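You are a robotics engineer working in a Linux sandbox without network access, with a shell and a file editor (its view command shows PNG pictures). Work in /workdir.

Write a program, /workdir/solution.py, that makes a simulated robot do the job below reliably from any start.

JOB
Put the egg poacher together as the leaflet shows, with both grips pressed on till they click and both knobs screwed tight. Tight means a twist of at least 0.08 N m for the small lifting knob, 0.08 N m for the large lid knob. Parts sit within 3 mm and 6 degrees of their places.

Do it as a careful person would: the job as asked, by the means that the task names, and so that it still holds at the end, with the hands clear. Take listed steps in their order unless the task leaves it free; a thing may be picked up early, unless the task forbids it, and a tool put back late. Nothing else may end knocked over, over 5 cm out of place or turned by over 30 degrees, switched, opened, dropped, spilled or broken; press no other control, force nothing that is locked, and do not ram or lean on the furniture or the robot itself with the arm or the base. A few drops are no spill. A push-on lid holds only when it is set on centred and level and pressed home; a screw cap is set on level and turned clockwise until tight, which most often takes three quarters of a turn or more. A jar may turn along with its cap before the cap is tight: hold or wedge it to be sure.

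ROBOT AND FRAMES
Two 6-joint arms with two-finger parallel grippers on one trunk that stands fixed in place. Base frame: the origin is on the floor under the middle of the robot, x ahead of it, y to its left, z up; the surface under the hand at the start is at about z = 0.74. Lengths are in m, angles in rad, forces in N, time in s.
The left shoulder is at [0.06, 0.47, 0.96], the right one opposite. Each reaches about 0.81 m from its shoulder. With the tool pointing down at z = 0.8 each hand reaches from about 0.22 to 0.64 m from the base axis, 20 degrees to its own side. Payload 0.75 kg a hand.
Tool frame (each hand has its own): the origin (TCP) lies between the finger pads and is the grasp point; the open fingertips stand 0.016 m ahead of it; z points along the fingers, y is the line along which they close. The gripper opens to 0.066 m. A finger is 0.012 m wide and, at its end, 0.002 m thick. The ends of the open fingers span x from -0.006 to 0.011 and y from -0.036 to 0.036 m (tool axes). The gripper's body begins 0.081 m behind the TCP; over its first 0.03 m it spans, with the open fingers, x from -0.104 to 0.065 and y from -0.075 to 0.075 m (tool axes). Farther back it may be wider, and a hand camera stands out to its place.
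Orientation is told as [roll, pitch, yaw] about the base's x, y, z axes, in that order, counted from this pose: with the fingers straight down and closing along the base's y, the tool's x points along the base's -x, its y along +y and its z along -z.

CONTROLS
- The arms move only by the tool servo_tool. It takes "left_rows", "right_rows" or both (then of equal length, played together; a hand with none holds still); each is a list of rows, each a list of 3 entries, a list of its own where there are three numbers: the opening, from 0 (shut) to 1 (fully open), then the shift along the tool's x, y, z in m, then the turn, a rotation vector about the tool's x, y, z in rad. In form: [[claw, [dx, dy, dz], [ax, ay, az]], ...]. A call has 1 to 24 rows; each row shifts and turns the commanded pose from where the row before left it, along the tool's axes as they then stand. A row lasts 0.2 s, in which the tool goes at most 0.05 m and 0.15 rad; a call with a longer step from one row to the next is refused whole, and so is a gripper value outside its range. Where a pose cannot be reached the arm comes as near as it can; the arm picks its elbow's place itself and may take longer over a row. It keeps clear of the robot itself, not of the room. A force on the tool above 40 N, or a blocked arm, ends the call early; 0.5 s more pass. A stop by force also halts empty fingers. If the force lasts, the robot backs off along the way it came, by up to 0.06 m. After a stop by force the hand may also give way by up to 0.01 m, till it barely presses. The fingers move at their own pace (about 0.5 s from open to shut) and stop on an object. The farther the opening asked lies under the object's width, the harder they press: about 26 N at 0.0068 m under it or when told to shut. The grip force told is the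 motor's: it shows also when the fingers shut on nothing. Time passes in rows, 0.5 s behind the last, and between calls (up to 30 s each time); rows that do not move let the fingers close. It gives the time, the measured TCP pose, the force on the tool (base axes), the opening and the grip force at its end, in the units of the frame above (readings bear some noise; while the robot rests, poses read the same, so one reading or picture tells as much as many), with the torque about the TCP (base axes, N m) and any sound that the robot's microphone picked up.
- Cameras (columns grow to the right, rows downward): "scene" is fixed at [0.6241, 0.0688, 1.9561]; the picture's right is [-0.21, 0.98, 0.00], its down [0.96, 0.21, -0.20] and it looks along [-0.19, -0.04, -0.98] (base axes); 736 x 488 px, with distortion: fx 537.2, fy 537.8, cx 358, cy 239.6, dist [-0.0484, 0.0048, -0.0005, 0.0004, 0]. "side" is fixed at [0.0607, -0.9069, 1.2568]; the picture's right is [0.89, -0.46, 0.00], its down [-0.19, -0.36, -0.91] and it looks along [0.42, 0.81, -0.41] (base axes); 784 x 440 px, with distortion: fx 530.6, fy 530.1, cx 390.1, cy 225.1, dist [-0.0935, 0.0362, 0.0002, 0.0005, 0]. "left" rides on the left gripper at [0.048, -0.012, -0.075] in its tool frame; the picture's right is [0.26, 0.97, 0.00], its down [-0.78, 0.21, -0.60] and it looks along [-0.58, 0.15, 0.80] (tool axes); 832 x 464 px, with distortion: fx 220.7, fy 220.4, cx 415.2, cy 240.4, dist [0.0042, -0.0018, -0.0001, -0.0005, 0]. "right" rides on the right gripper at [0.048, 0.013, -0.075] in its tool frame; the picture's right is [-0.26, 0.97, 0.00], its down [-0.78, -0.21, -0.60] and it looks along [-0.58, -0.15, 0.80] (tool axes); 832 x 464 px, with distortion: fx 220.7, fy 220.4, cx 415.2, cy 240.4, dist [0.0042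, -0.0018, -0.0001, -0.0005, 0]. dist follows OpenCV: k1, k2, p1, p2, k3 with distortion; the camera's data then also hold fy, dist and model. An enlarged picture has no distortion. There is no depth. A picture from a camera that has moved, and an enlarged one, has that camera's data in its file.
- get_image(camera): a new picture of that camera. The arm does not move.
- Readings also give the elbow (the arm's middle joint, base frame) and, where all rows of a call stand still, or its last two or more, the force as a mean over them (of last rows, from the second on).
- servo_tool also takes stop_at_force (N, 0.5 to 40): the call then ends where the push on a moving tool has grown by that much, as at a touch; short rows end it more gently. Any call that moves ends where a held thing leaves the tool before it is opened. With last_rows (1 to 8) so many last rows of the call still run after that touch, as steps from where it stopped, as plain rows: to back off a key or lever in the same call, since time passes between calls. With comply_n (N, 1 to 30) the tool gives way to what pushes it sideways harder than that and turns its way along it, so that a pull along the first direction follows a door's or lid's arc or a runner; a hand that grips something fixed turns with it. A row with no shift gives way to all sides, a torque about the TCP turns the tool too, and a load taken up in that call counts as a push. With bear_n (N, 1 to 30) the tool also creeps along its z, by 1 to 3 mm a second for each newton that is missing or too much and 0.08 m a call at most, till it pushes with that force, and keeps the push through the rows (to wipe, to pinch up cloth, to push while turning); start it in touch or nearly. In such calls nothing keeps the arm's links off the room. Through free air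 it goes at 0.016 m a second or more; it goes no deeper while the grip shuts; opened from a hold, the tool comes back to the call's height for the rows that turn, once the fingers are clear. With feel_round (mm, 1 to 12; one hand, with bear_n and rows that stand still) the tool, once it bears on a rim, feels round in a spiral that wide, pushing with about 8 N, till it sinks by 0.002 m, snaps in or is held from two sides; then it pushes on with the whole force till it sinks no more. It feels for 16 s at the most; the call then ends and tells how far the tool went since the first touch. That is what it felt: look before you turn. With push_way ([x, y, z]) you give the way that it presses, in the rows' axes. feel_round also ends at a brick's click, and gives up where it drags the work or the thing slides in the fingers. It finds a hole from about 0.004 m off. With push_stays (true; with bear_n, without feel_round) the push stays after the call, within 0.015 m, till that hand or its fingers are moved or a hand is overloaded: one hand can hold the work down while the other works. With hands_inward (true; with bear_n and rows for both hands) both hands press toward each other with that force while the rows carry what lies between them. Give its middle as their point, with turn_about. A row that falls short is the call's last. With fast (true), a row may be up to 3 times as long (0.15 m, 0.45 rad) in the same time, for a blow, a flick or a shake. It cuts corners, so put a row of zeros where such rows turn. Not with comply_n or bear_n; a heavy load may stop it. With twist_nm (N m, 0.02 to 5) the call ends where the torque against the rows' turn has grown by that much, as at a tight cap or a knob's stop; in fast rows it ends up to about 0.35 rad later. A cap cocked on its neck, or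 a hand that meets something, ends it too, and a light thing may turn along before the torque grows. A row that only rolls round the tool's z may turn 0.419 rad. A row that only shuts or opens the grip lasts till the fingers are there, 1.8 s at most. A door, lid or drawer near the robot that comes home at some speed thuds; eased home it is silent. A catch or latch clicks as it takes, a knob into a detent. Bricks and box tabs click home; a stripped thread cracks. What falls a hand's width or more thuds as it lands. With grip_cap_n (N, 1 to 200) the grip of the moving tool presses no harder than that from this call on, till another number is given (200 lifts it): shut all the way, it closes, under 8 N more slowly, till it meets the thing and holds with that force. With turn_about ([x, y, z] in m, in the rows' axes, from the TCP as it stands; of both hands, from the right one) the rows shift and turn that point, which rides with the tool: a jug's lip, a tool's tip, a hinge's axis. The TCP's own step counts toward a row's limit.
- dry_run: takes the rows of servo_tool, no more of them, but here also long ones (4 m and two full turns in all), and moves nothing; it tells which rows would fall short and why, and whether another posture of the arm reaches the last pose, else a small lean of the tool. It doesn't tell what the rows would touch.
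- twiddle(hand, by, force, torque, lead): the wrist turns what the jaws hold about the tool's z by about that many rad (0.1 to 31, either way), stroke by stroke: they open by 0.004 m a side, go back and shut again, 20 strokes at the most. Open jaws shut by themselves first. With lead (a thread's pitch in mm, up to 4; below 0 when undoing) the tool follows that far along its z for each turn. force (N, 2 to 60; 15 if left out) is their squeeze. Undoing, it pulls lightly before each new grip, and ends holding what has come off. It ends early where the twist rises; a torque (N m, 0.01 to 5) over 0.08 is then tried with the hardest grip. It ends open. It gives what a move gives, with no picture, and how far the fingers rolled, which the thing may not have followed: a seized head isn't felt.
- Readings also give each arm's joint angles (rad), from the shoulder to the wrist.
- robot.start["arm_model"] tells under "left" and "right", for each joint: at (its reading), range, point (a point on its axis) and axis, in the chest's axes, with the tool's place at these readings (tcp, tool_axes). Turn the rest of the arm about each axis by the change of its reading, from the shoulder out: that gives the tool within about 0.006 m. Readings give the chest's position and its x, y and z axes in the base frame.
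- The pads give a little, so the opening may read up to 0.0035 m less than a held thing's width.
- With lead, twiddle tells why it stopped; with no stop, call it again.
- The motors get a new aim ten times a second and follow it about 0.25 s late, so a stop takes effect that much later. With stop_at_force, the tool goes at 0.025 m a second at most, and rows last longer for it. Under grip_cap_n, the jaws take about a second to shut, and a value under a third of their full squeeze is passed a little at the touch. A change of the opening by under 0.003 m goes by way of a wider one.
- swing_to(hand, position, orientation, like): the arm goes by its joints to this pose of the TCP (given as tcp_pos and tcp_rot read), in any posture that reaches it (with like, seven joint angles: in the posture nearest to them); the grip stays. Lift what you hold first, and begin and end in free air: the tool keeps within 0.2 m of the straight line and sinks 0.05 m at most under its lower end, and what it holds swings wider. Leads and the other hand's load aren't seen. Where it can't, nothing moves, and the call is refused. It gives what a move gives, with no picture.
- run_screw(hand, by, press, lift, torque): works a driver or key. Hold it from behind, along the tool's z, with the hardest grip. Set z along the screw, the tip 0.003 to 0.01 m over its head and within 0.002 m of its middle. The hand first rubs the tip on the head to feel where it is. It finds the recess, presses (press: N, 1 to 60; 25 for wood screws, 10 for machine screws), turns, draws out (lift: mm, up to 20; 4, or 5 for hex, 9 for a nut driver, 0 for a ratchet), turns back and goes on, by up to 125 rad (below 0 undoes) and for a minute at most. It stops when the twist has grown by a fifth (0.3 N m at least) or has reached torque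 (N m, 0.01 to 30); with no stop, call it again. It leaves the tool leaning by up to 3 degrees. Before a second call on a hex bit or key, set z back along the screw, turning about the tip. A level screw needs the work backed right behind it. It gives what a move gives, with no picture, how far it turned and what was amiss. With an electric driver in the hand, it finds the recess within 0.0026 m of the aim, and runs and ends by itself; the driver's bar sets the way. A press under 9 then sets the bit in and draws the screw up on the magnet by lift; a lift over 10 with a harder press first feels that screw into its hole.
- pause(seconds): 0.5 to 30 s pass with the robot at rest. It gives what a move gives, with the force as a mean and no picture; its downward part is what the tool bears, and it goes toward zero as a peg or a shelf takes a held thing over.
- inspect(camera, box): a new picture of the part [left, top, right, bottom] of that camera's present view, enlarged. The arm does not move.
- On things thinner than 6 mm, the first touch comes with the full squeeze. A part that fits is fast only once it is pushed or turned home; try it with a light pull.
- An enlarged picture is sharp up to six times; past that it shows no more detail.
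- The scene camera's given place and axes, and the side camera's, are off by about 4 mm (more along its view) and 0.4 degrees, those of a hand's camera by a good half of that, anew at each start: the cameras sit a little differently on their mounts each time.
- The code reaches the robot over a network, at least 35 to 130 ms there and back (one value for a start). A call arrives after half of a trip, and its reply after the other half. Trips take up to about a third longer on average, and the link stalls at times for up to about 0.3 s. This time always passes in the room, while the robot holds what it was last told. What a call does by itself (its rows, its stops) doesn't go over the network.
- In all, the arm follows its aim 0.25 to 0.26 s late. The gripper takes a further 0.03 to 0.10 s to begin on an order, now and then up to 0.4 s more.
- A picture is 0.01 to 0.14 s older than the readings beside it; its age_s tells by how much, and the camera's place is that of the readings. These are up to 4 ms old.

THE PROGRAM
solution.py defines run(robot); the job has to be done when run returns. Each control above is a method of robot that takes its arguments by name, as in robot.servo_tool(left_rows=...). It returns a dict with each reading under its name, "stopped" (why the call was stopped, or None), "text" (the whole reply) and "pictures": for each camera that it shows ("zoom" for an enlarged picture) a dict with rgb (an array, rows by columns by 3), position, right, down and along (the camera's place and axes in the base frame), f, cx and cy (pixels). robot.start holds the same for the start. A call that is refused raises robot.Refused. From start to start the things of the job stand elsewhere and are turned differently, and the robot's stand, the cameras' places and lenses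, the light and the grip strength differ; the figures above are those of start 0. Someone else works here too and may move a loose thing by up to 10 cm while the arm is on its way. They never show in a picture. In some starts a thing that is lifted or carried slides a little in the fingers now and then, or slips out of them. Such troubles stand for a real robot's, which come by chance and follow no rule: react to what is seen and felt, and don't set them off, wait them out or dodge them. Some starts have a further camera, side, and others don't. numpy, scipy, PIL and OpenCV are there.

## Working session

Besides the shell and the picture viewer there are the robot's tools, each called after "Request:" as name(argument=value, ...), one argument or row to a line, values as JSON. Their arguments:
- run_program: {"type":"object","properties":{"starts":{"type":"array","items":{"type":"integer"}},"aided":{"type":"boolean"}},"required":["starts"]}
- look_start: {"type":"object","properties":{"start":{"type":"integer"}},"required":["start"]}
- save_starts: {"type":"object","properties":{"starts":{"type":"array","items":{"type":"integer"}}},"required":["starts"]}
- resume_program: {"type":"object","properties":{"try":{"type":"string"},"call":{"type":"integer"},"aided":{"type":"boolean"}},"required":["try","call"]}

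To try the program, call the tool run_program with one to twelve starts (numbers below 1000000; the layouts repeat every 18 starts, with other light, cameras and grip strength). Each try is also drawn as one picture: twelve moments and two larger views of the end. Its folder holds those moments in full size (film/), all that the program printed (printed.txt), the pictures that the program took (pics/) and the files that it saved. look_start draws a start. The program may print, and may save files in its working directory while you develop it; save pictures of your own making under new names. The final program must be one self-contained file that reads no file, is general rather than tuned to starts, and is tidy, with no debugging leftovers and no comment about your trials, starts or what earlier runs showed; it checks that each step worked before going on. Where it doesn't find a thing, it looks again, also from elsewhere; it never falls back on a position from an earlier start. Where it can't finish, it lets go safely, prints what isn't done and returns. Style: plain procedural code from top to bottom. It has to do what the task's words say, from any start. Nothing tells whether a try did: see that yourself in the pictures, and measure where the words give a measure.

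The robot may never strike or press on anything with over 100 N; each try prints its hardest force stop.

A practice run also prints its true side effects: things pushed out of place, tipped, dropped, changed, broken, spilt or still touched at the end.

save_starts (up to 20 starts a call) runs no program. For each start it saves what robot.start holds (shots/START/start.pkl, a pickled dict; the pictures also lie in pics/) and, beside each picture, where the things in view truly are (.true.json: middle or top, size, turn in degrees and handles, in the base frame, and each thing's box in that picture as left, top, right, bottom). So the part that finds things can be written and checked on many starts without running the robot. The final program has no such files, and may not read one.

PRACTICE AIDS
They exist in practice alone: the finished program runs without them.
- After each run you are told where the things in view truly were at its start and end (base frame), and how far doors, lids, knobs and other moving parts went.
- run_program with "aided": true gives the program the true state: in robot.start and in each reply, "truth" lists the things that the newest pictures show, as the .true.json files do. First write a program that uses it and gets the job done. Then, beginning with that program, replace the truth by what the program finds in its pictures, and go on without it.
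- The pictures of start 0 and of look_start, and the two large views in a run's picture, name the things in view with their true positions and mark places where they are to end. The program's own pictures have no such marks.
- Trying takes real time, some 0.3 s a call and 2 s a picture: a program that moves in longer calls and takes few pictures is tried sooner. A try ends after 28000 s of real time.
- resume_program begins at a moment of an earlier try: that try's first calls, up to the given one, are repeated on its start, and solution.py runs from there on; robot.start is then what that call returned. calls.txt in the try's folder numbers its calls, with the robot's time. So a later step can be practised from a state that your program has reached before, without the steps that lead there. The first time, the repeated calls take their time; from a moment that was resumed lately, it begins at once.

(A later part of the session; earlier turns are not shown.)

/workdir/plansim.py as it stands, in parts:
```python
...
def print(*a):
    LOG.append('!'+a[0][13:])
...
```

```bash
cd /workdir && sed -n 1031,1480p solution.py
```

```text
    return look_closely(camera, middle_of(name, pose), SHAPES[KIND[name]]["radius"] + 0.015)


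# ---------------------------------------------------------------- choosing a hand and a hold

FINGERTIP = np.array([3.4, 0, 15.5]) * MM
EASY, USABLE = 4, 40
PAN_REACH = 0.72
LID_DOME = lathe([(115, 21), (90, 33), (60, 42), (30, 47), (10, 48)])

# How each kind of part is held when it stands upright, lies on its side (its x up) or is upside down:
# the x and z of the fingers' ends in its frame and its width there (mm), and the yaws that the hand may have.
ROUND, ACROSS, ALONG = range(0, 360, 15), (-90, 90), (0, 180)
HOLDS = {"pan": [(120.5, 53, 7, ACROSS)],
         "plate": [(0, 3.9, 19.6, ROUND)],
         "lid": [(0, 49.3, 21.6, ROUND)],
         "grip": [(0, 6, 26, ACROSS), (-3, 11, 22, ACROSS), (0, 16, 26, ACROSS)],
         "cup": [(31, 34, 3.7, ACROSS), (31, 34, 3.7, ACROSS), (0, 25, 57.5, ALONG)],
         "small knob": [(0, 12, 26, ROUND), (-6, 16, 26, ALONG), (0, 21, 26, ALONG)],
         "large knob": [(0, 12.5, 40, ROUND), (-6, 17, 40, ALONG), (0, 23, 40, ALONG)]}

# The tilts (degrees) from which a part that is let go comes to rest in each of these three ways.
RESTS = {"plate": [(0,)], "lid": [(0,)], "grip": [(0, 40), (90, 122), (180,)], "cup": [(0, 45, -45), (), (164,)],
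         "small knob": [(0, 15), (90, -90), (180,)], "large knob": [(0, 15), (90, -90), (180,)]}

CELL = 3 * MM
MAP_CORNER, MAP_SIZE = np.array([0.0, -0.75]), np.array([330, 500])


def surface_points(lathes, blocks, spacing=5 * MM):
    points = []
    for part in lathes:
        for radius, height in part["points"]:
            angles = np.linspace(0, 2 * np.pi, int(2 * np.pi * radius / spacing) + 2)
            points.append(part["at"] + np.c_[radius * np.cos(angles), radius * np.sin(angles), height + 0 * angles])
    for part in blocks:
        corners = part["corners"] + 0.8 * part["rounding"] * BLOCK_SIGNS
        points += [np.linspace(corners[a], corners[b], int(length(corners[a] - corners[b]) / spacing) + 2)
                   for a, b, _, _ in BLOCK_EDGES]
    return np.concatenate(points)


SURFACES = {kind: surface_points([*form["lathes"]] + [LID_DOME] * (kind == "lid"), form["blocks"])
            for kind, form in SHAPES.items()}


def sheet_points(corners, spacing):
    """Points all over a face with four corners, given row by row."""
    a, b, c, d = np.asarray(corners, float)
    across, down = (int(max(length(q - p), length(s - r)) / spacing) + 2 for p, q, r, s in ((a, b, c, d), (a, c, b, d)))
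    return np.linspace(np.linspace(a, b, across), np.linspace(c, d, across), down).reshape(-1, 3)


@functools.lru_cache
def skin(kind):
    """Points all over a part, dense enough to fill the cells of the relief."""
    form, spacing, points = SHAPES[kind], 0.7 * CELL, []
    for part in [*form["lathes"]] + [LID_DOME] * (kind == "lid"):
        profile = [point for a, b in zip(part["points"], part["points"][1:])
                   for point in np.linspace(a, b, int(length(b - a) / spacing) + 2)]
        points.append(surface_points([dict(part, points=profile)], [], spacing))
        for hole in part["holes"]:
            points[-1] = points[-1][length(points[-1][:, :2] - np.array(hole) * MM) > HOLE_RADIUS * MM]
    for part in form["blocks"]:
        corners = part["corners"] + part["rounding"] * BLOCK_SIGNS
        points += [sheet_points(corners[face], spacing) for face in BLOCK_FACES]
    return np.concatenate(points)


def standing(*skipped):
    """The known things that no hand holds, but for the skipped ones and what they carry."""
    apart = [*skipped] + [rider for name in (*HANDS, *skipped) for rider in riders(name)]
    return [name for name in known() if name not in apart]


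def cells(points):
    index = np.clip(np.rint((points[..., :2] - MAP_CORNER) / CELL), 0, MAP_SIZE - 1).astype(int)
    return index[..., 0], index[..., 1]


def relief(names, widening):
    """A map of the height of the table with these things on it, their edges moved out (or in) by so many cells."""
    heights = np.full(MAP_SIZE, TABLE_Z)
    for name in names:
        points = carry(pose_of(name), skin(KIND[name]))
        np.maximum.at(heights, cells(points), BOARD_Z if name == "board" else points[:, 2])
    brush = cv2.getStructuringElement(cv2.MORPH_ELLIPSE, 2 * (2 * abs(widening) + 1,))
    return (cv2.dilate if widening > 0 else cv2.erode)(heights, brush)


def obstacles(*skipped):
    """Points on the parts, the robot's stand, the leaflet and what may stand beside the table; and the relief."""
    x, y, _ = place_of("board")
    sides, walls = y + np.array([-0.5, 0.5]) * LEAFLET_WIDTH, (y - ROOM_WIDTH, y + ROOM_WIDTH)
    room = [grid((STAND_FRONT - 0.1, STAND_FRONT), walls, STAND_Z),
            np.r_[grid([STAND_FRONT], walls, TABLE_Z), grid([STAND_FRONT], walls, STAND_Z)],
            np.r_[grid([x + LEAFLET_FOOT], sides, TABLE_Z), grid([x + LEAFLET_FOOT + 0.1], sides, 0.99)]]
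    room += [np.r_[grid((0.1, 0.75), [wall], TABLE_Z), grid((0.1, 0.75), [wall], 1.04)] for wall in walls]
    points = [sheet_points(corners, 0.018) for corners in room]
    points += [carry(pose_of(name), SURFACES[KIND[name]]) for name in standing(*skipped)]
    return np.concatenate(points), relief(standing(*skipped), -2)


def clearance(pose, width, around):
    """How far the fingers, and how far the rest of a hand at this pose, stay from the obstacles around."""
    points, solids = carry(inverse(pose), around[0]), hand_solids(width)
    points = points[np.abs(points + 0.1 * UP).max(1) < 0.13]
    corners = carry(pose, solids["corners"])
    room = np.minimum((solids["normals"] @ points.T - solids["offsets"][..., None]).max(1).min(1, initial=1),
                      np.min(corners[..., 2] - around[1][cells(corners)], 1))
    return room[solids["tracked"]].min(), room[~solids["tracked"]].min()


def strain(hand, pose):
    """How awkward a pose is for the arm: 0 is easy, and 1 is as far as it should go."""
    joints, wrist = solve_arm(hand, pose) - belief["value"][hand][:6], wrist_offset(hand, pose)
    stop = np.minimum(joints - JOINT_LOW, JOINT_HIGH - joints).min()
    return max(0, (length(wrist) - 0.53) / 0.055, 1.3 - stop / (30 * DEG), 1.6 - joints[4] / (20 * DEG),
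               (0.22 - length(wrist[:2])) / 0.1, abs(joints[3]) / (40 * DEG) - 1.5)


def backed(pose, distance):
    """The tool's pose drawn back as nearly straight up as its fingers allow."""
    return shifted(pose, distance * unit(UP - pose[2, 1] * pose[:3, 1]))


def pose_cost(hand, pose, width, around, hover):
    """How bad it is to come down to this pose from the hover height; below 1 is good."""
    if pose[2, 2] > -0.3 or length(wrist_offset(hand, pose)) > FULL_REACH:
        return np.inf
    worst = max(strain(hand, pose), strain(hand, backed(pose, hover)) - 0.15)
    if worst > 1.15:
        return np.inf
    tips, body = clearance(pose, width, around)
    tight = max(0, 1.3 - tips / (3 * MM), 1.3 - body / (14 * MM))
    return worst ** 2 + tight ** 2 + 60 * max(worst - 1, tight - 1, 0)


def posture(name):
    """0 if the part stands upright, 1 if it lies on its side, 2 if it is upside down."""
    quarters = tilt(pose_of(name)) / (np.pi / 2)
    return 0 if name in LARGE else 2 * round(quarters / 2) if name in CUPS else round(quarters)


def width_of(name):
    holder = belief["holder"][name]
    return drive[holder]["load width"] if holder in HANDS else HOLDS[KIND[name]][posture(name)][2] * MM


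def hold_pose(kind, yaw, pitch, quarters=0):
    """The tool's pose in the frame of a part that it holds; with a positive pitch it leans to its camera's side."""
    (x, z, _, _), upright = HOLDS[kind][quarters], turn([0, quarters * np.pi / 2, 0])
    axes = upright @ turn_z(yaw) @ TOOL_DOWN @ turn([0, -pitch, 0])
    return frame(([x, 0, z] + 5 * abs(np.sin(pitch)) * upright[:, 2]) * MM - axes @ FINGERTIP, axes)


def hold_choices(name):
    """Each hand and hold in which the part can be moved now, with what that hold costs by itself."""
    if belief["holder"][name] in HANDS:
        return [(belief["holder"][name], inverse(belief["value"][name]), 0)]
    kind, quarters = KIND[name], posture(name)
    return [(hand, hold_pose(kind, yaw * DEG, pitch * DEG, quarters), (pitch / 60) ** 2)
            for hand in HANDS for yaw in HOLDS[kind][quarters][3] for pitch in range(-30, 60, 5)]


def hold_costs(name, holds, poses, spare):
    """The cost of each hold (columns) with the part at each pose (rows) and the fingers opened by spare."""
    around, width, costs = obstacles(name), width_of(name) + spare, {}

    def cost(hand, pose):
        key = (hand, *np.round(pose[:3].ravel(), 3))
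        if key not in costs:
            costs[key] = pose_cost(hand, pose, width, around, 0.04)
        return costs[key]

    return np.array([[cost(hand, pose @ hold) + own for hand, hold, own in holds] for pose in poses])


def usable_holds(name):
    """The holds in which the part can be taken from where it is, with what that costs."""
    holds = hold_choices(name)
    if belief["holder"][name] in HANDS:
        return holds
    costs = hold_costs(name, holds, [pose_of(name)], 2 * MM if belief["holder"][name] else 8 * MM)[0]
    return [(hand, hold, cost) for (hand, hold, _), cost in zip(holds, costs) if cost < USABLE]


def plan_move(name, goals, biases=0):
    """The best way to bring a part to one of several poses: its cost, the hand, the hold and that pose's index."""
    holds = usable_holds(name)
    if not holds:
        return np.inf, None, None, None
    costs = hold_costs(name, holds, goals, 4 * MM)
    index, choice = np.unravel_index(np.argmin(costs + np.reshape(biases, (-1, 1))), costs.shape)
    return costs[index, choice], *holds[choice][:2], index


def free_spots(name):
    """Places with room for the part: the best one in each of nine strips across the board, near ones preferred."""
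    free = np.uint8(relief(standing(name), 1) < BOARD_Z + MM)
    spots = carry(pose_of("board"), grid(np.linspace(-0.11, 0.07, 7), np.linspace(-0.38, 0.38, 27)))
    spots = spots.reshape(7, 9, 3, 3).swapaxes(0, 1).reshape(9, -1, 3)
    rooms = cv2.distanceTransform(free, cv2.DIST_L2, 5)[cells(spots)] * CELL - SHAPES[KIND[name]]["radius"]
    best = np.arange(9), np.argmax(rooms.clip(max=0.04) - 0.05 * np.abs(spots[..., 0] - 0.42), 1)
    return [(x, y, BOARD_Z) for x, y, _ in spots[best][rooms[best] >= min(5 * MM, rooms[best].max())]]


def rest_poses(name, tilts):
    """Poses with these tilts in which the part can be let go just over the board."""
    rests = [frame(axes=turn([0, -tip * DEG, 0])) for tip in tilts]
    for rest in rests:
        rest[2, 3] = 2 * MM * (tilt(rest) > 0) - carry(rest, SURFACES[KIND[name]])[:, 2].min()
        if belief["holder"][name] in HANDS:
            ends = FINGERTIP + grid((-5 * MM, 5 * MM), np.array([-0.5, 0.5]) * (width_of(name) + 8 * MM))
            rest[2, 3] += np.clip(2.5 * MM - carry(rest @ inverse(belief["value"][name]), ends)[:, 2].min(), 0, 0.01)
    return [frame(spot, turn_z(yaw * DEG)) @ rest for spot in free_spots(name) for yaw in range(0, 360, 30)
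            for rest in rests]


def plan_rest(name, seats=()):
    """The best way to put a part on the board: more upright than now, or else where it can be taken on to a seat.

    Returns its cost, the hand, the hold and the pose in which to let go.
    """
    rests, onward = RESTS[KIND[name]], 0
    if posture(name):
        seats = rest_poses(name, sum(rests[:posture(name)], ()))
        cost, hand, hold, index = plan_move(name, seats, [2 * tilt(seat) for seat in seats])
        if cost < 3 * EASY:
            return cost, hand, hold, seats[index]
    held = belief["holder"][name] in HANDS
    goals = rest_poses(name, sum(rests, ()) if held else rests[posture(name)][:1])
    if seats and not held:
        holds = hold_choices(name)
        costs = hold_costs(name, holds, seats, 4 * MM).min(0)
        holds = [(*holds[index][:2], costs[index]) for index in np.argsort(costs)[:12]]
        onward = hold_costs(name, holds, goals, 8 * MM).min(1).clip(max=USABLE)
    cost, hand, hold, index = plan_move(name, goals, onward + np.array([4 * tilt(goal) for goal in goals]))
    return cost, hand, hold, goals[index or 0]


def crowding(name, shifts, skipped=("board",)):
    """For each shift of a part, how many of its points would then lie under, over or close beside other parts."""
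    heights, points = relief(standing(name, *skipped), 2), carry(pose_of(name), SURFACES[KIND[name]])
    floor = max(points[:, 2].min(), TABLE_Z) + 1.5 * MM
    return np.array([np.sum(heights[cells(points + shift)] > floor) for shift in shifts])


def in_pan(name):
    """Whether a part lies in the pan, or a large one on it."""
    return length((place_of(name) - place_of("pan"))[:2]) < (0.21 if name in LARGE else 0.11)


def way_out(name):
    """The shifts that lift a part, first drawing it away from what it could catch on."""
    shifts = grid(*2 * [5 * MM * np.arange(-15, 16)])
    slide = shifts[np.argmin(crowding(name, shifts) + length(shifts) / (3 * MM))]
    return [slide + 5 * MM * UP, 0.02 * UP] if slide.any() and not in_pan(name) else [0.02 * UP]


def plan_slide():
    """How to slide the pan to where both arms reach it well: the cost, the hand, its hold on the rim and the shift."""
    def distance(shift):
        return np.max([length((place_of("pan") + shift - SHOULDER[hand])[..., :2]) for hand in HANDS], 0)

    shifts, plans = grid(*2 * [0.01 * np.arange(-10, 11)]), [(np.inf, None, None, None)]
    if distance(0) > PAN_REACH:
        blocked = np.maximum(crowding("pan", shifts), crowding("pan", shifts / 2)) > crowding("pan", [0])
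        shift = shifts[np.argmin(distance(shifts).clip(min=PAN_REACH - 0.03) + 0.1 * length(shifts) + blocked)]
        around, spins = obstacles(), np.outer([-DEG, DEG], [45, 70, 90, 110, 135]).ravel()
        for (hand, hold, own), spin in itertools.product(hold_choices("pan"), spins):
            if distance(shift) < distance(0) - 0.01 and not riders(hand):
                hold = frame(axes=turn_z(spin)) @ hold
                pose = pose_of("pan") @ hold
                cost = sum(pose_cost(hand, shifted(pose, way), 0.025, around, 0.04) for way in (0, shift))
                plans.append((cost + own + length(np.cross(pose[:3, 1], unit(shift))), hand, hold, shift))
    return min(plans, key=lambda plan: plan[0])


def plan_push(name):
    """How shut fingers best push a part toward free room: the cost, the hand, its first pose and its shift."""
    points, around, plans = carry(pose_of(name), SURFACES[KIND[name]]), obstacles(name), []
    foot = np.r_[middle_of(name)[:2], points[:, 2].min() + 8 * MM]
    for angle in np.radians(range(0, 360, 20)):
        way, hollow = turn_z(angle)[:, 0], name in CUPS and not posture(name)
        start = foot + 4 * MM * UP if hollow else foot + way * (np.min((points - foot) @ way) - 9 * MM)
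        blocked = crowding(name, np.outer([0.02, 0.04], way), ()).sum() / len(points)
        outward = np.abs((foot + 0.04 * way - place_of("board"))[:2] / [0.15, 0.42]).max()
        for hand, yaw, pitch in itertools.product(HANDS, range(0, 360, 45), (-35, 0, 20, 40, 55)):
            axes = turn_z(angle + yaw * DEG) @ TOOL_DOWN @ turn([0, -pitch * DEG, 0])
            pose, shift = frame(start - axes @ FINGERTIP, axes), (0.058 if hollow else 0.046) * way
            cost = sum(pose_cost(hand, shifted(pose, step), 0, around, 0.04) for step in (0, shift))
            plans.append((cost + 30 * blocked + 3 * outward ** 2 + (pitch / 60) ** 2, hand, pose, shift))
    return min(plans, key=lambda plan: plan[0])


def plan_view(name, way):
    """The best hand and tool pose for a look at a part from this direction, and the cost."""
    around, marks, plans = obstacles(), carry(pose_of(name), SURFACES[KIND[name]][::7]), []
    for hand, yaw, lean in itertools.product(HANDS, np.radians(range(0, 360, 20)), (0, 0.5)):
        mount = belief["value"][hand + " camera"]
        axes = turn_z(yaw) @ TOOL_DOWN @ turn([0, -lean, 0])
        pose = frame(marks.mean(0) + 0.19 * unit(way) - axes @ mount[:3, 3], axes)
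        seen = carry(inverse(pose @ mount), marks)
        unseen = np.any(np.abs(seen[:, :2]) > seen[:, 2:] * [1.3, 0.85], 1) | shape_hides(
            fingers(FULL_OPENING), mount[:3, 3], carry(inverse(pose), marks), 3 * MM)
        plans.append((pose_cost(hand, pose, FULL_OPENING, around, 0) + 8 * unseen.mean()
                      + 0.1 * length(solve_arm(hand, pose) - belief["joints"][hand]), hand, pose))
    return min(plans, key=lambda plan: plan[0])


def plan_strokes(name):
    """The longest stroke that turns a mounted knob: the hand, its pitch, and its yaw at the start and at the end."""
    around, width, centre, plans = obstacles(name), width_of(name) + 14 * MM, frame(place_of(name)), []
    for hand, pitch in itertools.product(HANDS, np.radians(range(15, 60, 5))):
        toward = place_of(name) - SHOULDER[hand]
        yaws = np.arctan2(toward[1], toward[0]) + np.radians(range(75, -76, -5))
        free = [pose_cost(hand, centre @ hold_pose(name, yaw, pitch), width, around, 0) < 1.1 for yaw in yaws]
        for good, group in itertools.groupby(zip(free, yaws), lambda pair: pair[0]):
            span = [yaw for _, yaw in group]
            plans += [(span[0] - span[-1] - 0.9 * pitch, hand, pitch, span[0], span[-1])] * int(good and len(span) > 6)
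    if not plans:
        raise Mishap(f"no hand can turn the {name}")
    return max(plans)[1:]


# ---------------------------------------------------------------- finding the parts

YAWS = {"board": np.arange(-6, 6.1, 0.5), "pan": range(-90, 90, 2), "plate": range(-30, 30, 2), "lid": range(1),
        "grip": range(-90, 90, 5), "cup": range(0, 360, 5), "small knob": range(1), "large knob": range(1)}

# The tilts (degrees) in which a part that has fallen over looks different from above.
FALLEN = {"grip": [90], "cup": [164, 58, -58], "small knob": [90, 180], "large knob": [90, 180]}

# Where the left hand stands for each new look (the right one opposite), and the cameras that look.
LOOKOUTS = [((0.1, 0.2, 1.08), ["scene"]), ((0.28, 0.42, 1.08), ["scene", *HANDS]), ((0.42, 0.2, 1.02), HANDS)]


def placings(shot, kind, poses, span, step, taken=()):
    """Slides a part's outline over the picture around each pose; returns where each fits best, the best first."""
    form, camera, found = SHAPES[kind], pose_of(shot["camera"]), []
    shifts = grid(*2 * [np.arange(-span, span + step / 2, step)])
    distance = np.median([length(pose[:3, 3] - camera[:3, 3]) for pose in poses])
    reach = max(0.6 * step * shot["focal"][0] / distance, 1)
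    maps = near_edge_maps(shot, reach)
    for pose in poses:
        view = inverse(camera) @ pose
        eye, middle = inverse(view)[:3, 3], carry(view, form["middle"])
        lines = shape_lines(form, eye, min(form["radius"] / 7, 0.017))
        shown = ~shape_hides(form, eye, lines[0] + 0.4 * MM * lines[2])
        points, ways, outs, outline = (part[shown] for part in lines)
        pixels, along, out = (project(shot, carry(view, points + MM * way)) for way in (0, ways, outs))
        normals = unit((along - pixels)[:, ::-1] * [1, -1])
        normals *= np.sign(np.sum(normals * (out - pixels), 1))[:, None]
        moves = project(shot, middle + shifts @ camera[:3, :3]) - project(shot, middle)
        scores = (line_scores(shot, maps, pixels + moves[:, None], normals, form["tint"], outline, reach) - 0.2).sum(1)
        scores[in_line(shot, carry(pose, form["middle"]) + shifts, taken, 0.7 * form["radius"])] = 0
        found.append((scores.max(), shifted(pose, shifts[scores.argmax()])))
    return [pose for _, pose in sorted(found, key=lambda pair: -pair[0])]


def along_sight(shot, place, height):
    """The point at this height that lies in line with the place, seen from the camera."""
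    ray = place - place_of(shot["camera"])
    return place + ray * (height - place[2]) / ray[2]


def in_line(shot, points, places, within):
    """Which points the camera sees within this distance of one of the places."""
    eye = place_of(shot["camera"])
    misses = length(np.cross((points - eye)[..., None, :], unit(np.reshape(places, (-1, 3)) - eye)))
    return np.any(misses < within, -1)


def turned_about_middle(kind, pose, vector):
    middle = frame(SHAPES[kind]["middle"])
    return nudged(pose @ middle, np.r_[0, 0, 0, vector]) @ inverse(middle)


def spun(kind, pose, skip):
    """The pose turned about the part's middle in all ways that make it look different."""
    axis, yaws = (pose[:3, 2], YAWS[kind]) if tilt(pose) < TIPPED else (UP, range(0, 360, 5))
    return [turned_about_middle(kind, pose, yaw * DEG * axis) for yaw in yaws[::skip]]


def on_table(pose):
    """Whether a part can lie here: on the table, and not among the drawings of the leaflet."""
    x, y, _ = pose[:3, 3] - place_of("board")
    return abs(y) < ROOM_WIDTH and (x < LEAFLET_FOOT or abs(y) > LEAFLET_WIDTH / 2)


def candidates(overview, name, taken):
    """Poses where a part may be, the likeliest first."""
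    kind, size, found = KIND[name], SHAPES[KIND[name]]["radius"], []
    skip = {"board": 1, "pan": 45, "plate": 8, "grip": 4}.get(kind, 99)
    tiles = grid(np.arange(0.27, 0.8, 0.12), np.arange(-0.6, 0.61, 0.12), TABLE_Z if kind == "board" else BOARD_Z)
    poses = [pose for tile in tiles if abs(tile[1]) < 0.66 - size for pose in spun(kind, frame(tile), skip)]
    for pose in placings(overview, kind, poses, 0.06, 5 * MM, taken):
        apart = all(length(pose[:3, 3] - other[:3, 3]) > 0.03 for other in found)
        if len(found) < 5 and apart and (name == "board" or on_table(pose)):
            found.append(pose)
    if name in belief["lost"]:
        x, y, _ = belief["lost"][name][:3, 3]
        poses = [pose for z in (0.01, 0.035, 0.06) for lean in grid(*2 * [(-0.22, 0, 0.22)])
                 for pose in spun(kind, frame([x, y, BOARD_Z + z], turn(lean)), skip // 2)]
        found.insert(0, placings(overview, kind, poses, 0.09, 4 * MM, [] if name in LARGE else taken)[0])
    return found


def footing(shot, name, pose):
    """The pose moved along the line of sight until the part is borne all round, and how uneven the ground is."""
    heights, points = relief(standing(name), -1), SURFACES[KIND[name]] @ pose[:3, :3].T
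    x, y, _ = (points - pose[:3, :3] @ SHAPES[KIND[name]]["middle"]).T
    for height in np.arange(TABLE_Z + 0.15, TABLE_Z - MM / 2, -MM) - points[:, 2].min():
        place = along_sight(shot, pose[:3, 3], height)
        borne = points[:, 2] + height < heights[cells(points + place)] + MM / 2
        sides = np.sort(np.arctan2(y[borne], x[borne]))
        if borne.any() and np.diff(sides, append=sides[0] + 2 * np.pi).max() < 210 * DEG:
            break
    foot = place + points[points[:, 2] < points[:, 2].min() + 5 * MM + 0.2 * SHAPES[KIND[name]]["radius"]]
    floors = np.append(heights[cells(foot + 4 * MM * unit(foot - foot.mean(0)))], foot[:, 2].min())
    middle = heights[cells(foot.mean(0) + 7 * MM * unit((foot - foot.mean(0)) * [1, 1, 0]))]
    steady = floors.max() - MM < min(foot[:, 2].min(), middle.min())
    return frame(place, pose[:3, :3]), 0 if steady else min(np.ptp(floors), 0.045)


def lean_spread(name, step):
    return DEG + min(0.5 * step / SHAPES[KIND[name]]["radius"], 14 * DEG)


def believe_seen(camera, name, pose, lean, depth):
    """Believes in a part where a camera shows it, but for its lean and its distance from that camera."""
    seen, slack = inverse(pose_of(camera)) @ pose, max(1.5 * MM, SHAPES[KIND[name]]["radius"] / 100)
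    believe(name, seen, np.zeros(6), camera)
    belief["cov"][SLOT[name], SLOT[name]][:3, :3] += np.outer(*2 * [depth * unit(seen[:3, 3])])
    hand_over(name, None, [slack, slack, slack, 0, 0, 0])
    turns = lever(-pose[:3, :3] @ SHAPES[KIND[name]]["middle"])[:, 3:] * [lean, lean, 3 * DEG]
    belief["cov"][SLOT[name], SLOT[name]] += turns @ turns.T


def colour_fit(shot, name, pose):
    """1 if the picture has the part's colour where it would lie, and down to 0.4 if it has not."""
    tint, middle = SHAPES[KIND[name]]["tint"], middle_of(name, pose)
    points = carry(inverse(pose_of(shot["camera"])), middle + 0.7 * (carry(pose, SURFACES[KIND[name]]) - middle))
    return min(0.4 + 1.2 * np.mean(sample(shot["tints"][tint], project(shot, points)[None]) > 0.3), 1) if tint else 1


def match(shot, name, guess):
    """Tries the ways in which a part may lie near the guess; returns the best fit and its pose."""
    kind, before, best = KIND[name], snapshot(), (0, guess)
```

```bash
cd /workdir && sed -n 1481,1840p solution.py
```

```text
    for tip in [0] + FALLEN.get(kind, []):
        pose = turned_about_middle(kind, level(guess), -tip * DEG * level(guess)[:3, 1]) if tip else guess
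        for skip, span, stride in ((3, 15 * MM, 2.5 * MM), (1, 1.2 * MM, 0.6 * MM)):
            rested, step = footing(shot, name, pose)
            pose = placings(shot, kind, spun(kind, pose if name in LARGE else rested, skip), span, stride)[0]
            believe_seen(shot["camera"], name, pose, lean_spread(name, step), 0.012)
            fit, pose = try_fit(shot, name)
            recall(before)
        fit *= colour_fit(shot, name, pose)
        if fit > best[0] + 0.04 * (kind != "grip"):
            best = fit, pose
        if fit > GOOD_FIT + 0.1 * (kind == "grip"):
            break
    return best


def other_ways(shot, name):
    """Poses that look much like a part's own, but with the cup's tab, knob's foot or grip's slot pointing elsewhere."""
    kind, pose, found = KIND[name], pose_of(name), []
    if name not in CUPS:
        return [turned_about_middle(kind, pose, np.pi * pose[:3, 0] if name in KNOBS else np.pi / 2 * pose[:3, 1])]
    for other in placings(shot, kind, spun(kind, pose, 1), 0, 1.5 * MM):
        if len(found) < 5 and all(length(gap(other, kept)[3:]) > 22 * DEG for kept in found):
            found.append(other)
    return [other for other in found if length(gap(pose, other)[3:]) > 6 * DEG]


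def tab_fit(name, view):
    """The share of the lines of a cup's tab that lie on edges; the less of it shows, the nearer to a half."""
    found = view[name]["on edge"][view[name]["points"][:, 2] > 30 * MM] if name in view else []
    return (np.sum(found) + 3) / (len(found) + 6)


def try_turned(shot, name):
    """Takes one of a part's other ways if that fits the picture better."""
    pose, before = pose_of(name), snapshot()
    measure, margin = (tab_fit, 0.2) if name in CUPS else (fit_of, 0.08)
    doubt(name, NUDGED * (name in GRIPS))
    best, kept = try_fit(shot, name, measure)[0] + margin, before
    for other in other_ways(shot, name) if best < 0.98 else []:
        belief["value"][name] = before["value"][name] @ inverse(pose) @ other
        fit = try_fit(shot, name, measure)[0]
        if fit > best:
            best, kept = fit, snapshot()
    recall(kept)


def find(camera, overview, name, best=0.6):
    """Looks closely at the likely places of a part, and believes in the one that fits best, if one fits."""
    size, found, found_in = SHAPES[KIND[name]]["radius"], None, None
    taken = [middle_of(other) for other in known() if other != name
             and (KIND[other] == KIND[name] or {name, other} <= {*LARGE} or {name, other} <= {*FASTENED})
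             and other not in riders(name)]
    for guess in candidates(overview, name, taken):
        shot = overview if name == "board" else close_up(camera, name, guess)
        fit, pose = match(shot, name, guess)
        if fit > best and (name in LARGE or not in_line(shot, middle_of(name, pose), taken, size / 2)):
            best, found, found_in = fit, pose, shot
        if best > (GOOD_FIT if name in belief["lost"] else 0.78):
            break
    if found is not None:
        if name in known(LARGE):
            period = {"pan": np.pi, "plate": np.pi / 3, "lid": DEG}[name]
            found = found @ frame(axes=turn_z(period * round((heading(pose_of(name)) - heading(found)) / period)))
        rested, step = footing(overview, name, found)
        flat, flat_step = footing(overview, name, level(found))
        believe_seen(overview["camera"], name, rested, lean_spread(name, step), 0.1)
        if flat_step < MM and tilt(found) < 4 * DEG:
            filter_update(locate(name)[1][2:5], gap(rested, flat)[2:5], [0.3 * MM, 0.1 * DEG, 0.1 * DEG])
        else:
            filter_update(locate(name)[1][2:3], np.zeros(1), [MM + step / 3])
        if name in CUPS:
            try_turned(found_in, name)


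def confirm(overview, name):
    """Looks closely at a loose part, and seeks it anew if it does not fit where it was last seen."""
    doubt(name, LOOSE)
    shot = close_up("scene", name, pose_of(name))
    if name in CUPS:
        try_turned(shot, name)
    fit, pose = try_fit(shot, name)
    fit *= colour_fit(shot, name, pose)
    if fit < 0.72:
        find("scene", overview, name, max(fit + 0.1, 0.7))


def survey(*needed):
    """Finds, with the arms out of the way, the parts that are missing or not where they were last seen."""
    for place, cameras in LOOKOUTS:
        for hand in HANDS:
            park(hand, place)
        for camera in cameras:
            overview = look(camera)
            for name in sorted(THINGS, key=lambda name: (name not in THINGS[:4], name in known())):
                if name not in known():
                    if name == "board" or "board" in known():
                        find(camera, overview, name)
                elif camera == "scene" and name != "board" and not belief["holder"][name]:
                    confirm(overview, name)
        if len(known(needed)) == len(needed):
            return
    raise Mishap("cannot see the " + ", ".join(name for name in needed if name not in known()))


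def slot_faces(shot, name):
    """For each long face of a grip that a picture shows well: its outward normal, and how clearly a slot is in it.

    The face looks different just inside and just outside each end of a slot.
    """
    pose, middle, faces = pose_of(name), SHAPES["grip"]["middle"], []
    view = inverse(pose_of(shot["camera"])) @ pose
    for out in np.array([(13, 0, 0), (-13, 0, 0), (0, 0, 11), (0, 0, -11)]) * MM:
        across = np.linspace(-6, 6, 25)[:, None] * MM * np.cross(unit(out), [0, 1, 0])
        pixels = project(shot, carry(view, middle + out + across + grid([0], (-0.025, -0.017, 0.017, 0.025))[:, None]))
        if unit(out) @ unit((inverse(view)[:3, 3] - middle - out) * [1, 0, 1]) > 0.3 and inside(shot, pixels).all():
            light = np.log(sample(cv2.blur(shot["image"][..., 0], (3, 3)), pixels) + 8)
            darker = light[[0, 3]] - light[[1, 2]]
            faces.append((pose[:3, :3] @ unit(out), np.min(darker.max(1) - np.median(darker, 1))))
    return faces


# ---------------------------------------------------------------- taking parts and putting them down

# How each kind of part is lowered onto its seat, and any part onto the board: the heights (mm) at which it is lined
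# up, the one at which it strikes if it is off, the one that it has to reach, and the pushes (N) that take it there.
DESCENTS = {"grip": ((19, 15.5), 13, 0, (5, 9, 13, 17)), "cup": ((30, 15, 7), 7, 1, (2,)),
            "plate": ((27, 20), 15, 0, (3,)), "lid": ((22, 16, 11), 7, 0, (3,)), "board": ((18, 10), 10, 0, (0,)),
            "small knob": ((16, 12), 9.5, 5.5, (4,)), "large knob": ((16, 12), 9.5, 5.5, (4,))}

# Where a part is tried, one spot after the other, around the place where its seat is believed to be.
PECKS = [0.45 * MM * np.sqrt(max(count - 1, 0)) * turn_z(2.4 * count)[:, 0] for count in range(18)]


def nearby(point):
    return [name for name in known(THINGS[1:]) if length((place_of(name) - point)[:2]) < 0.28]


def glance(hand, *names, closely=False):
    """Fits all that is near to pictures from the hand, and from above if a large part is named; returns the views."""
    views, near = [], nearby(place_of(hand))
    for name in [name for name in names if name in LARGE][:1]:
        views.append(observe(close_up("scene", name, pose_of(name)), near))
    views.append(observe(look(hand), near + [hand]))
    if closely:
        views.append(observe(look_closely(hand, carry(pose_of(hand), FINGERTIP) - 0.012 * UP, 0.045), near + [hand]))
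    return views


def expect(views, *names):
    for name in known(names):
        if fit_of(name, *views, unseen=1) < MISFIT:
            raise Mishap(f"the {name} is not where it should be")


def notice_moves(views):
    """Calls for a new survey, once for each loose part, if the views ought to show it and do not."""
    for name in known(THINGS):
        shown = any(name in view and view[name]["share"] > 0.3 for view in views)
        absent = shown and fit_of(name, *views, unseen=1) < 0.3
        if absent and not belief["holder"][name] and name not in belief["missed"]:
            belief["missed"].add(name)
            raise Mishap(f"the {name} is not where it was")


def examine(hand, name, may_turn=True):
    """Looks well at a part that is to be taken."""
    doubt(name, LOOSE)
    views = glance(hand, name)
    notice_moves(views)
    if name not in LARGE and fit_of(name, *views) > 0.3:
        shot = close_up(hand, name, pose_of(name))
        doubt(name, LOOSE)
        if may_turn:
            try_turned(shot, name)
        views = [observe(shot, [name])]
    if fit_of(name, *views) < (0.75 if name in CUPS and name not in belief["lost"] else POOR_FIT):
        forget(name)
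        raise Mishap(f"the {name} is not where it was")


def held_by(hand):
    return [name for name in known() if belief["holder"][name] == hand]


def holds(hand, name):
    return -3.6 * MM < grip_width(hand) - width_of(name) < 2 * MM and grip_width(hand) > 1.5 * MM


def take(hand, name, hold):
    """Picks the part up in this hold and lifts it a little."""
    planned = pose_of(name)
    park(OTHER[hand])
    travel(hand, backed(planned @ hold, 0.06), opening=opening_at(name, planned @ hold))
    for height in (0.024, 0.02):
        examine(hand, name, may_turn=name not in GRIPS)
        change = gap(planned, pose_of(name))
        if length(change[:3]) > 0.015 or length(change[3:]) > 15 * DEG:
            raise Mishap(f"the {name} lies otherwise than planned")
        settle(hand, backed(pose_of(name) @ hold, height), 5 * MM)
    settle(hand, pose_of(name) @ hold, 1.3 * MM)
    drive[hand]["load width"] = width_of(name)
    hand_over(name, hand, HANDLED)
    play(hand, [], opening=0)
    belief["felt"][name] = 0 if holds(hand, name) else grip_width(hand)
    for shift in way_out(name) if holds(hand, name) else []:
        go(hand, shifted(pose_of(hand), shift), 0.01)
    if not holds(hand, name):
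        raise Mishap(f"the fingers missed the {name}")
    check_load(hand, name)


def check_load(hand, name, base=None, closely=False):
    """Sees how the part sits in the fingers now, and where its base is."""
    doubt(name, SLIDING)
    expect(glance(hand, name, base, closely=closely), name, base)


def opening_at(name, pose):
    """An opening that frees the part and keeps the fingers off its neighbours."""
    around = obstacles(name)
    roomy = [spare for spare in (16 * MM, 11 * MM) if clearance(pose, width_of(name) + spare, around)[0] > 1.9 * MM]
    return width_of(name) + max(roomy, default=7 * MM)


def withdraw(hand):
    go(hand, within_reach(hand, backed(pose_of(hand), 0.045)), 0.012)


def jostled(base):
    """Allows for the base, and what it stands on, having been pushed a little."""
    while base:
        doubt(base, LOOSE)
        base = belief["holder"][base]


def convey(hand, name, goal):
    """Carries a part to the goal, no higher than it takes to clear what stands on the way."""
    heights, corners = relief(standing(name), 6), hand_solids(width_of(name))["corners"]
    points = np.concatenate([sheet_points(solid[face], 0.02) for solid in corners for face in BLOCK_FACES]
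                            + [carry(belief["value"][name], skin(KIND[name])[::5])])
    path = [pose_of(hand)] + [eased(hand, pose) for pose in straight_path(hand, pose_of(hand), goal, 0.02)]
    levels = [pose[2, 3] + max(0, 0.018 + np.max(heights[cells(swept)] - swept[:, 2]))
              for pose in path for swept in [carry(pose, points)]]
    levels = np.minimum(np.maximum.accumulate(levels), np.maximum.accumulate(levels[::-1])[::-1])
    stops = [within_reach(hand, shifted(pose, (levels[max(index - 1, 0):index + 2].max() - pose[2, 3]) * UP))
             for index, pose in enumerate(path)]
    follow(hand, [joints_for(hand, pose) for a, b in zip([path[0], *stops], [*stops, goal])
                  for pose in straight_path(hand, a, b, 0.025)])


def lower(hand, name, base, seat):
    """Brings a held part onto a seat on its base, or with no base to a pose in the world.

    Where it strikes instead of going in, it is lifted, looked at and tried again a little to the side.
    Tells whether it got there.
    """
    heights, mouth, depth, pushes = DESCENTS[KIND[name] if base else "board"]

    def place(height, shift=0):
        return shifted((level(pose_of(base)) if base else frame()) @ seat, height * MM * UP + shift)

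    def tool(height, shift=0):
        return place(height, shift) @ inverse(belief["value"][name])

    def height_now():
        return (place_of(name)[2] - place(0)[2, 3]) / MM

    convey(hand, name, tool(heights[0] + 15))
    check_load(hand, name, base)
    drive["heard"], jams = "", 0
    for shift in PECKS:
        go(hand, tool(heights[0]), 0.008)
        check_load(hand, name, base, closely=name in FASTENED)
        for height in heights[1:]:
            settle(hand, tool(height, shift), 1.2 * MM if base else 3 * MM, place(height, shift)[:3, 3])
        for height in (mouth - 3, mouth - 4.5, mouth - 6.5):
            if height_now() > mouth - 1.8 and push_felt(hand) < 7:
                go(hand, tool(height, shift), 0.002, place(height, shift)[:3, 3], push=0)
        jostled(base)
        if height_now() > mouth - 1.8 and base:
            continue
        for push in pushes:
            if "snap" not in drive["heard"] and push_felt(hand) < 18:
                go(hand, tool(depth, shift), 0.003, place(depth, shift)[:3, 3], push=push)
        if "snap" in drive["heard"] or not base:
            return True
        check_load(hand, name, base, closely=name in FASTENED)
        if name not in GRIPS and height_now() < depth + 2.2:
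            return True
        jams += 1
        if jams == 5:
            break
    go(hand, tool(heights[0]), 0.008)
    return False


def deliver(hand, name, hold, base, seat):
    """Takes a part to a seat and lets go. If it does not go in, it is put aside to be gripped afresh."""
    if name not in held_by(hand):
        take(hand, name, hold)
    if not lower(hand, name, base, seat):
        put_on_board(name)
        raise Mishap(f"the {name} does not go in")
    jostled(base)
    opening = opening_at(name, pose_of(hand))
    hand_over(name, base, HANDLED)
    if "snap" in drive["heard"] and name in GRIPS:
        believe(name, seat, np.repeat([0.15 * MM, 0.2 * DEG], 3), base)
    if not base:
        forget(name)
    play(hand, [], opening=opening)
    withdraw(hand)


def push_free(name):
    """Pushes a small part that no hand can grip out into the open."""
    cost, hand, pose, shift = plan_push(name)
    if cost > USABLE or name in LARGE or belief["holder"][name]:
        raise Mishap(f"no hand can move the {name}")
    hold = inverse(frame(place_of(name))) @ pose
    park(OTHER[hand])
    travel(hand, backed(pose, 0.07), opening=0.03)
    examine(hand, name, may_turn=False)
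    pose = frame(place_of(name)) @ hold
    go(hand, backed(pose, 0.04), opening=0)
    settle(hand, pose, 2 * MM)
    go(hand, shifted(pose, shift), 0.005)
    forget(name)
    go(hand, shifted(pose, 0.85 * shift), 0.005)
    withdraw(hand)
    play(hand, [], opening=0.03)


def put_on_board(name, seats=()):
    cost, hand, hold, goal = plan_rest(name, seats)
    if cost > USABLE:
        push_free(name)
    else:
        deliver(hand, name, hold, None, goal)
    survey(name)


def recover():
    """Frees the hands that hold nothing and finds all parts anew."""
    for hand in HANDS:
        for name in held_by(hand):
            if not holds(hand, name):
                forget(name)
        if not held_by(hand) and drive[hand]["opening"] == 0:
            play(hand, [], opening=grip_width(hand) + 0.01)
        if not held_by(hand) and place_of(hand)[2] < TRAVEL_Z:
            withdraw(hand)
    survey()


# ---------------------------------------------------------------- the job

# For each kind of part: what it sits on, how far out and how high (mm), in which directions and turned by how much.
SEATS = {"grip": ("pan", 150, 50.7, (0, 180), (0, 180)),
```

```bash
cd /workdir && python3 - <<'EOF'
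import random,glob,re
tried={int(re.search(r'start(\d+)',d)[1]) for d in glob.glob('runs/*_start*')}|{int(d.split('/')[1]) for d in glob.glob('shots/*') if d.split('/')[1].isdigit()}
out=[]
while len(out)<12:
    n=random.randrange(1000000)
    if n not in tried and n%18 not in [o%18 for o in out]: out.append(n)
print(out,[o%18 for o in out])
EOF
cmp solution.py final_v13.py
```

```text
[616774, 547224, 865473, 349249, 265921, 407856, 91451, 381861, 12528, 824726, 155404, 48335] [4, 6, 15, 13, 7, 12, 11, 9, 0, 2, 10, 5]
```

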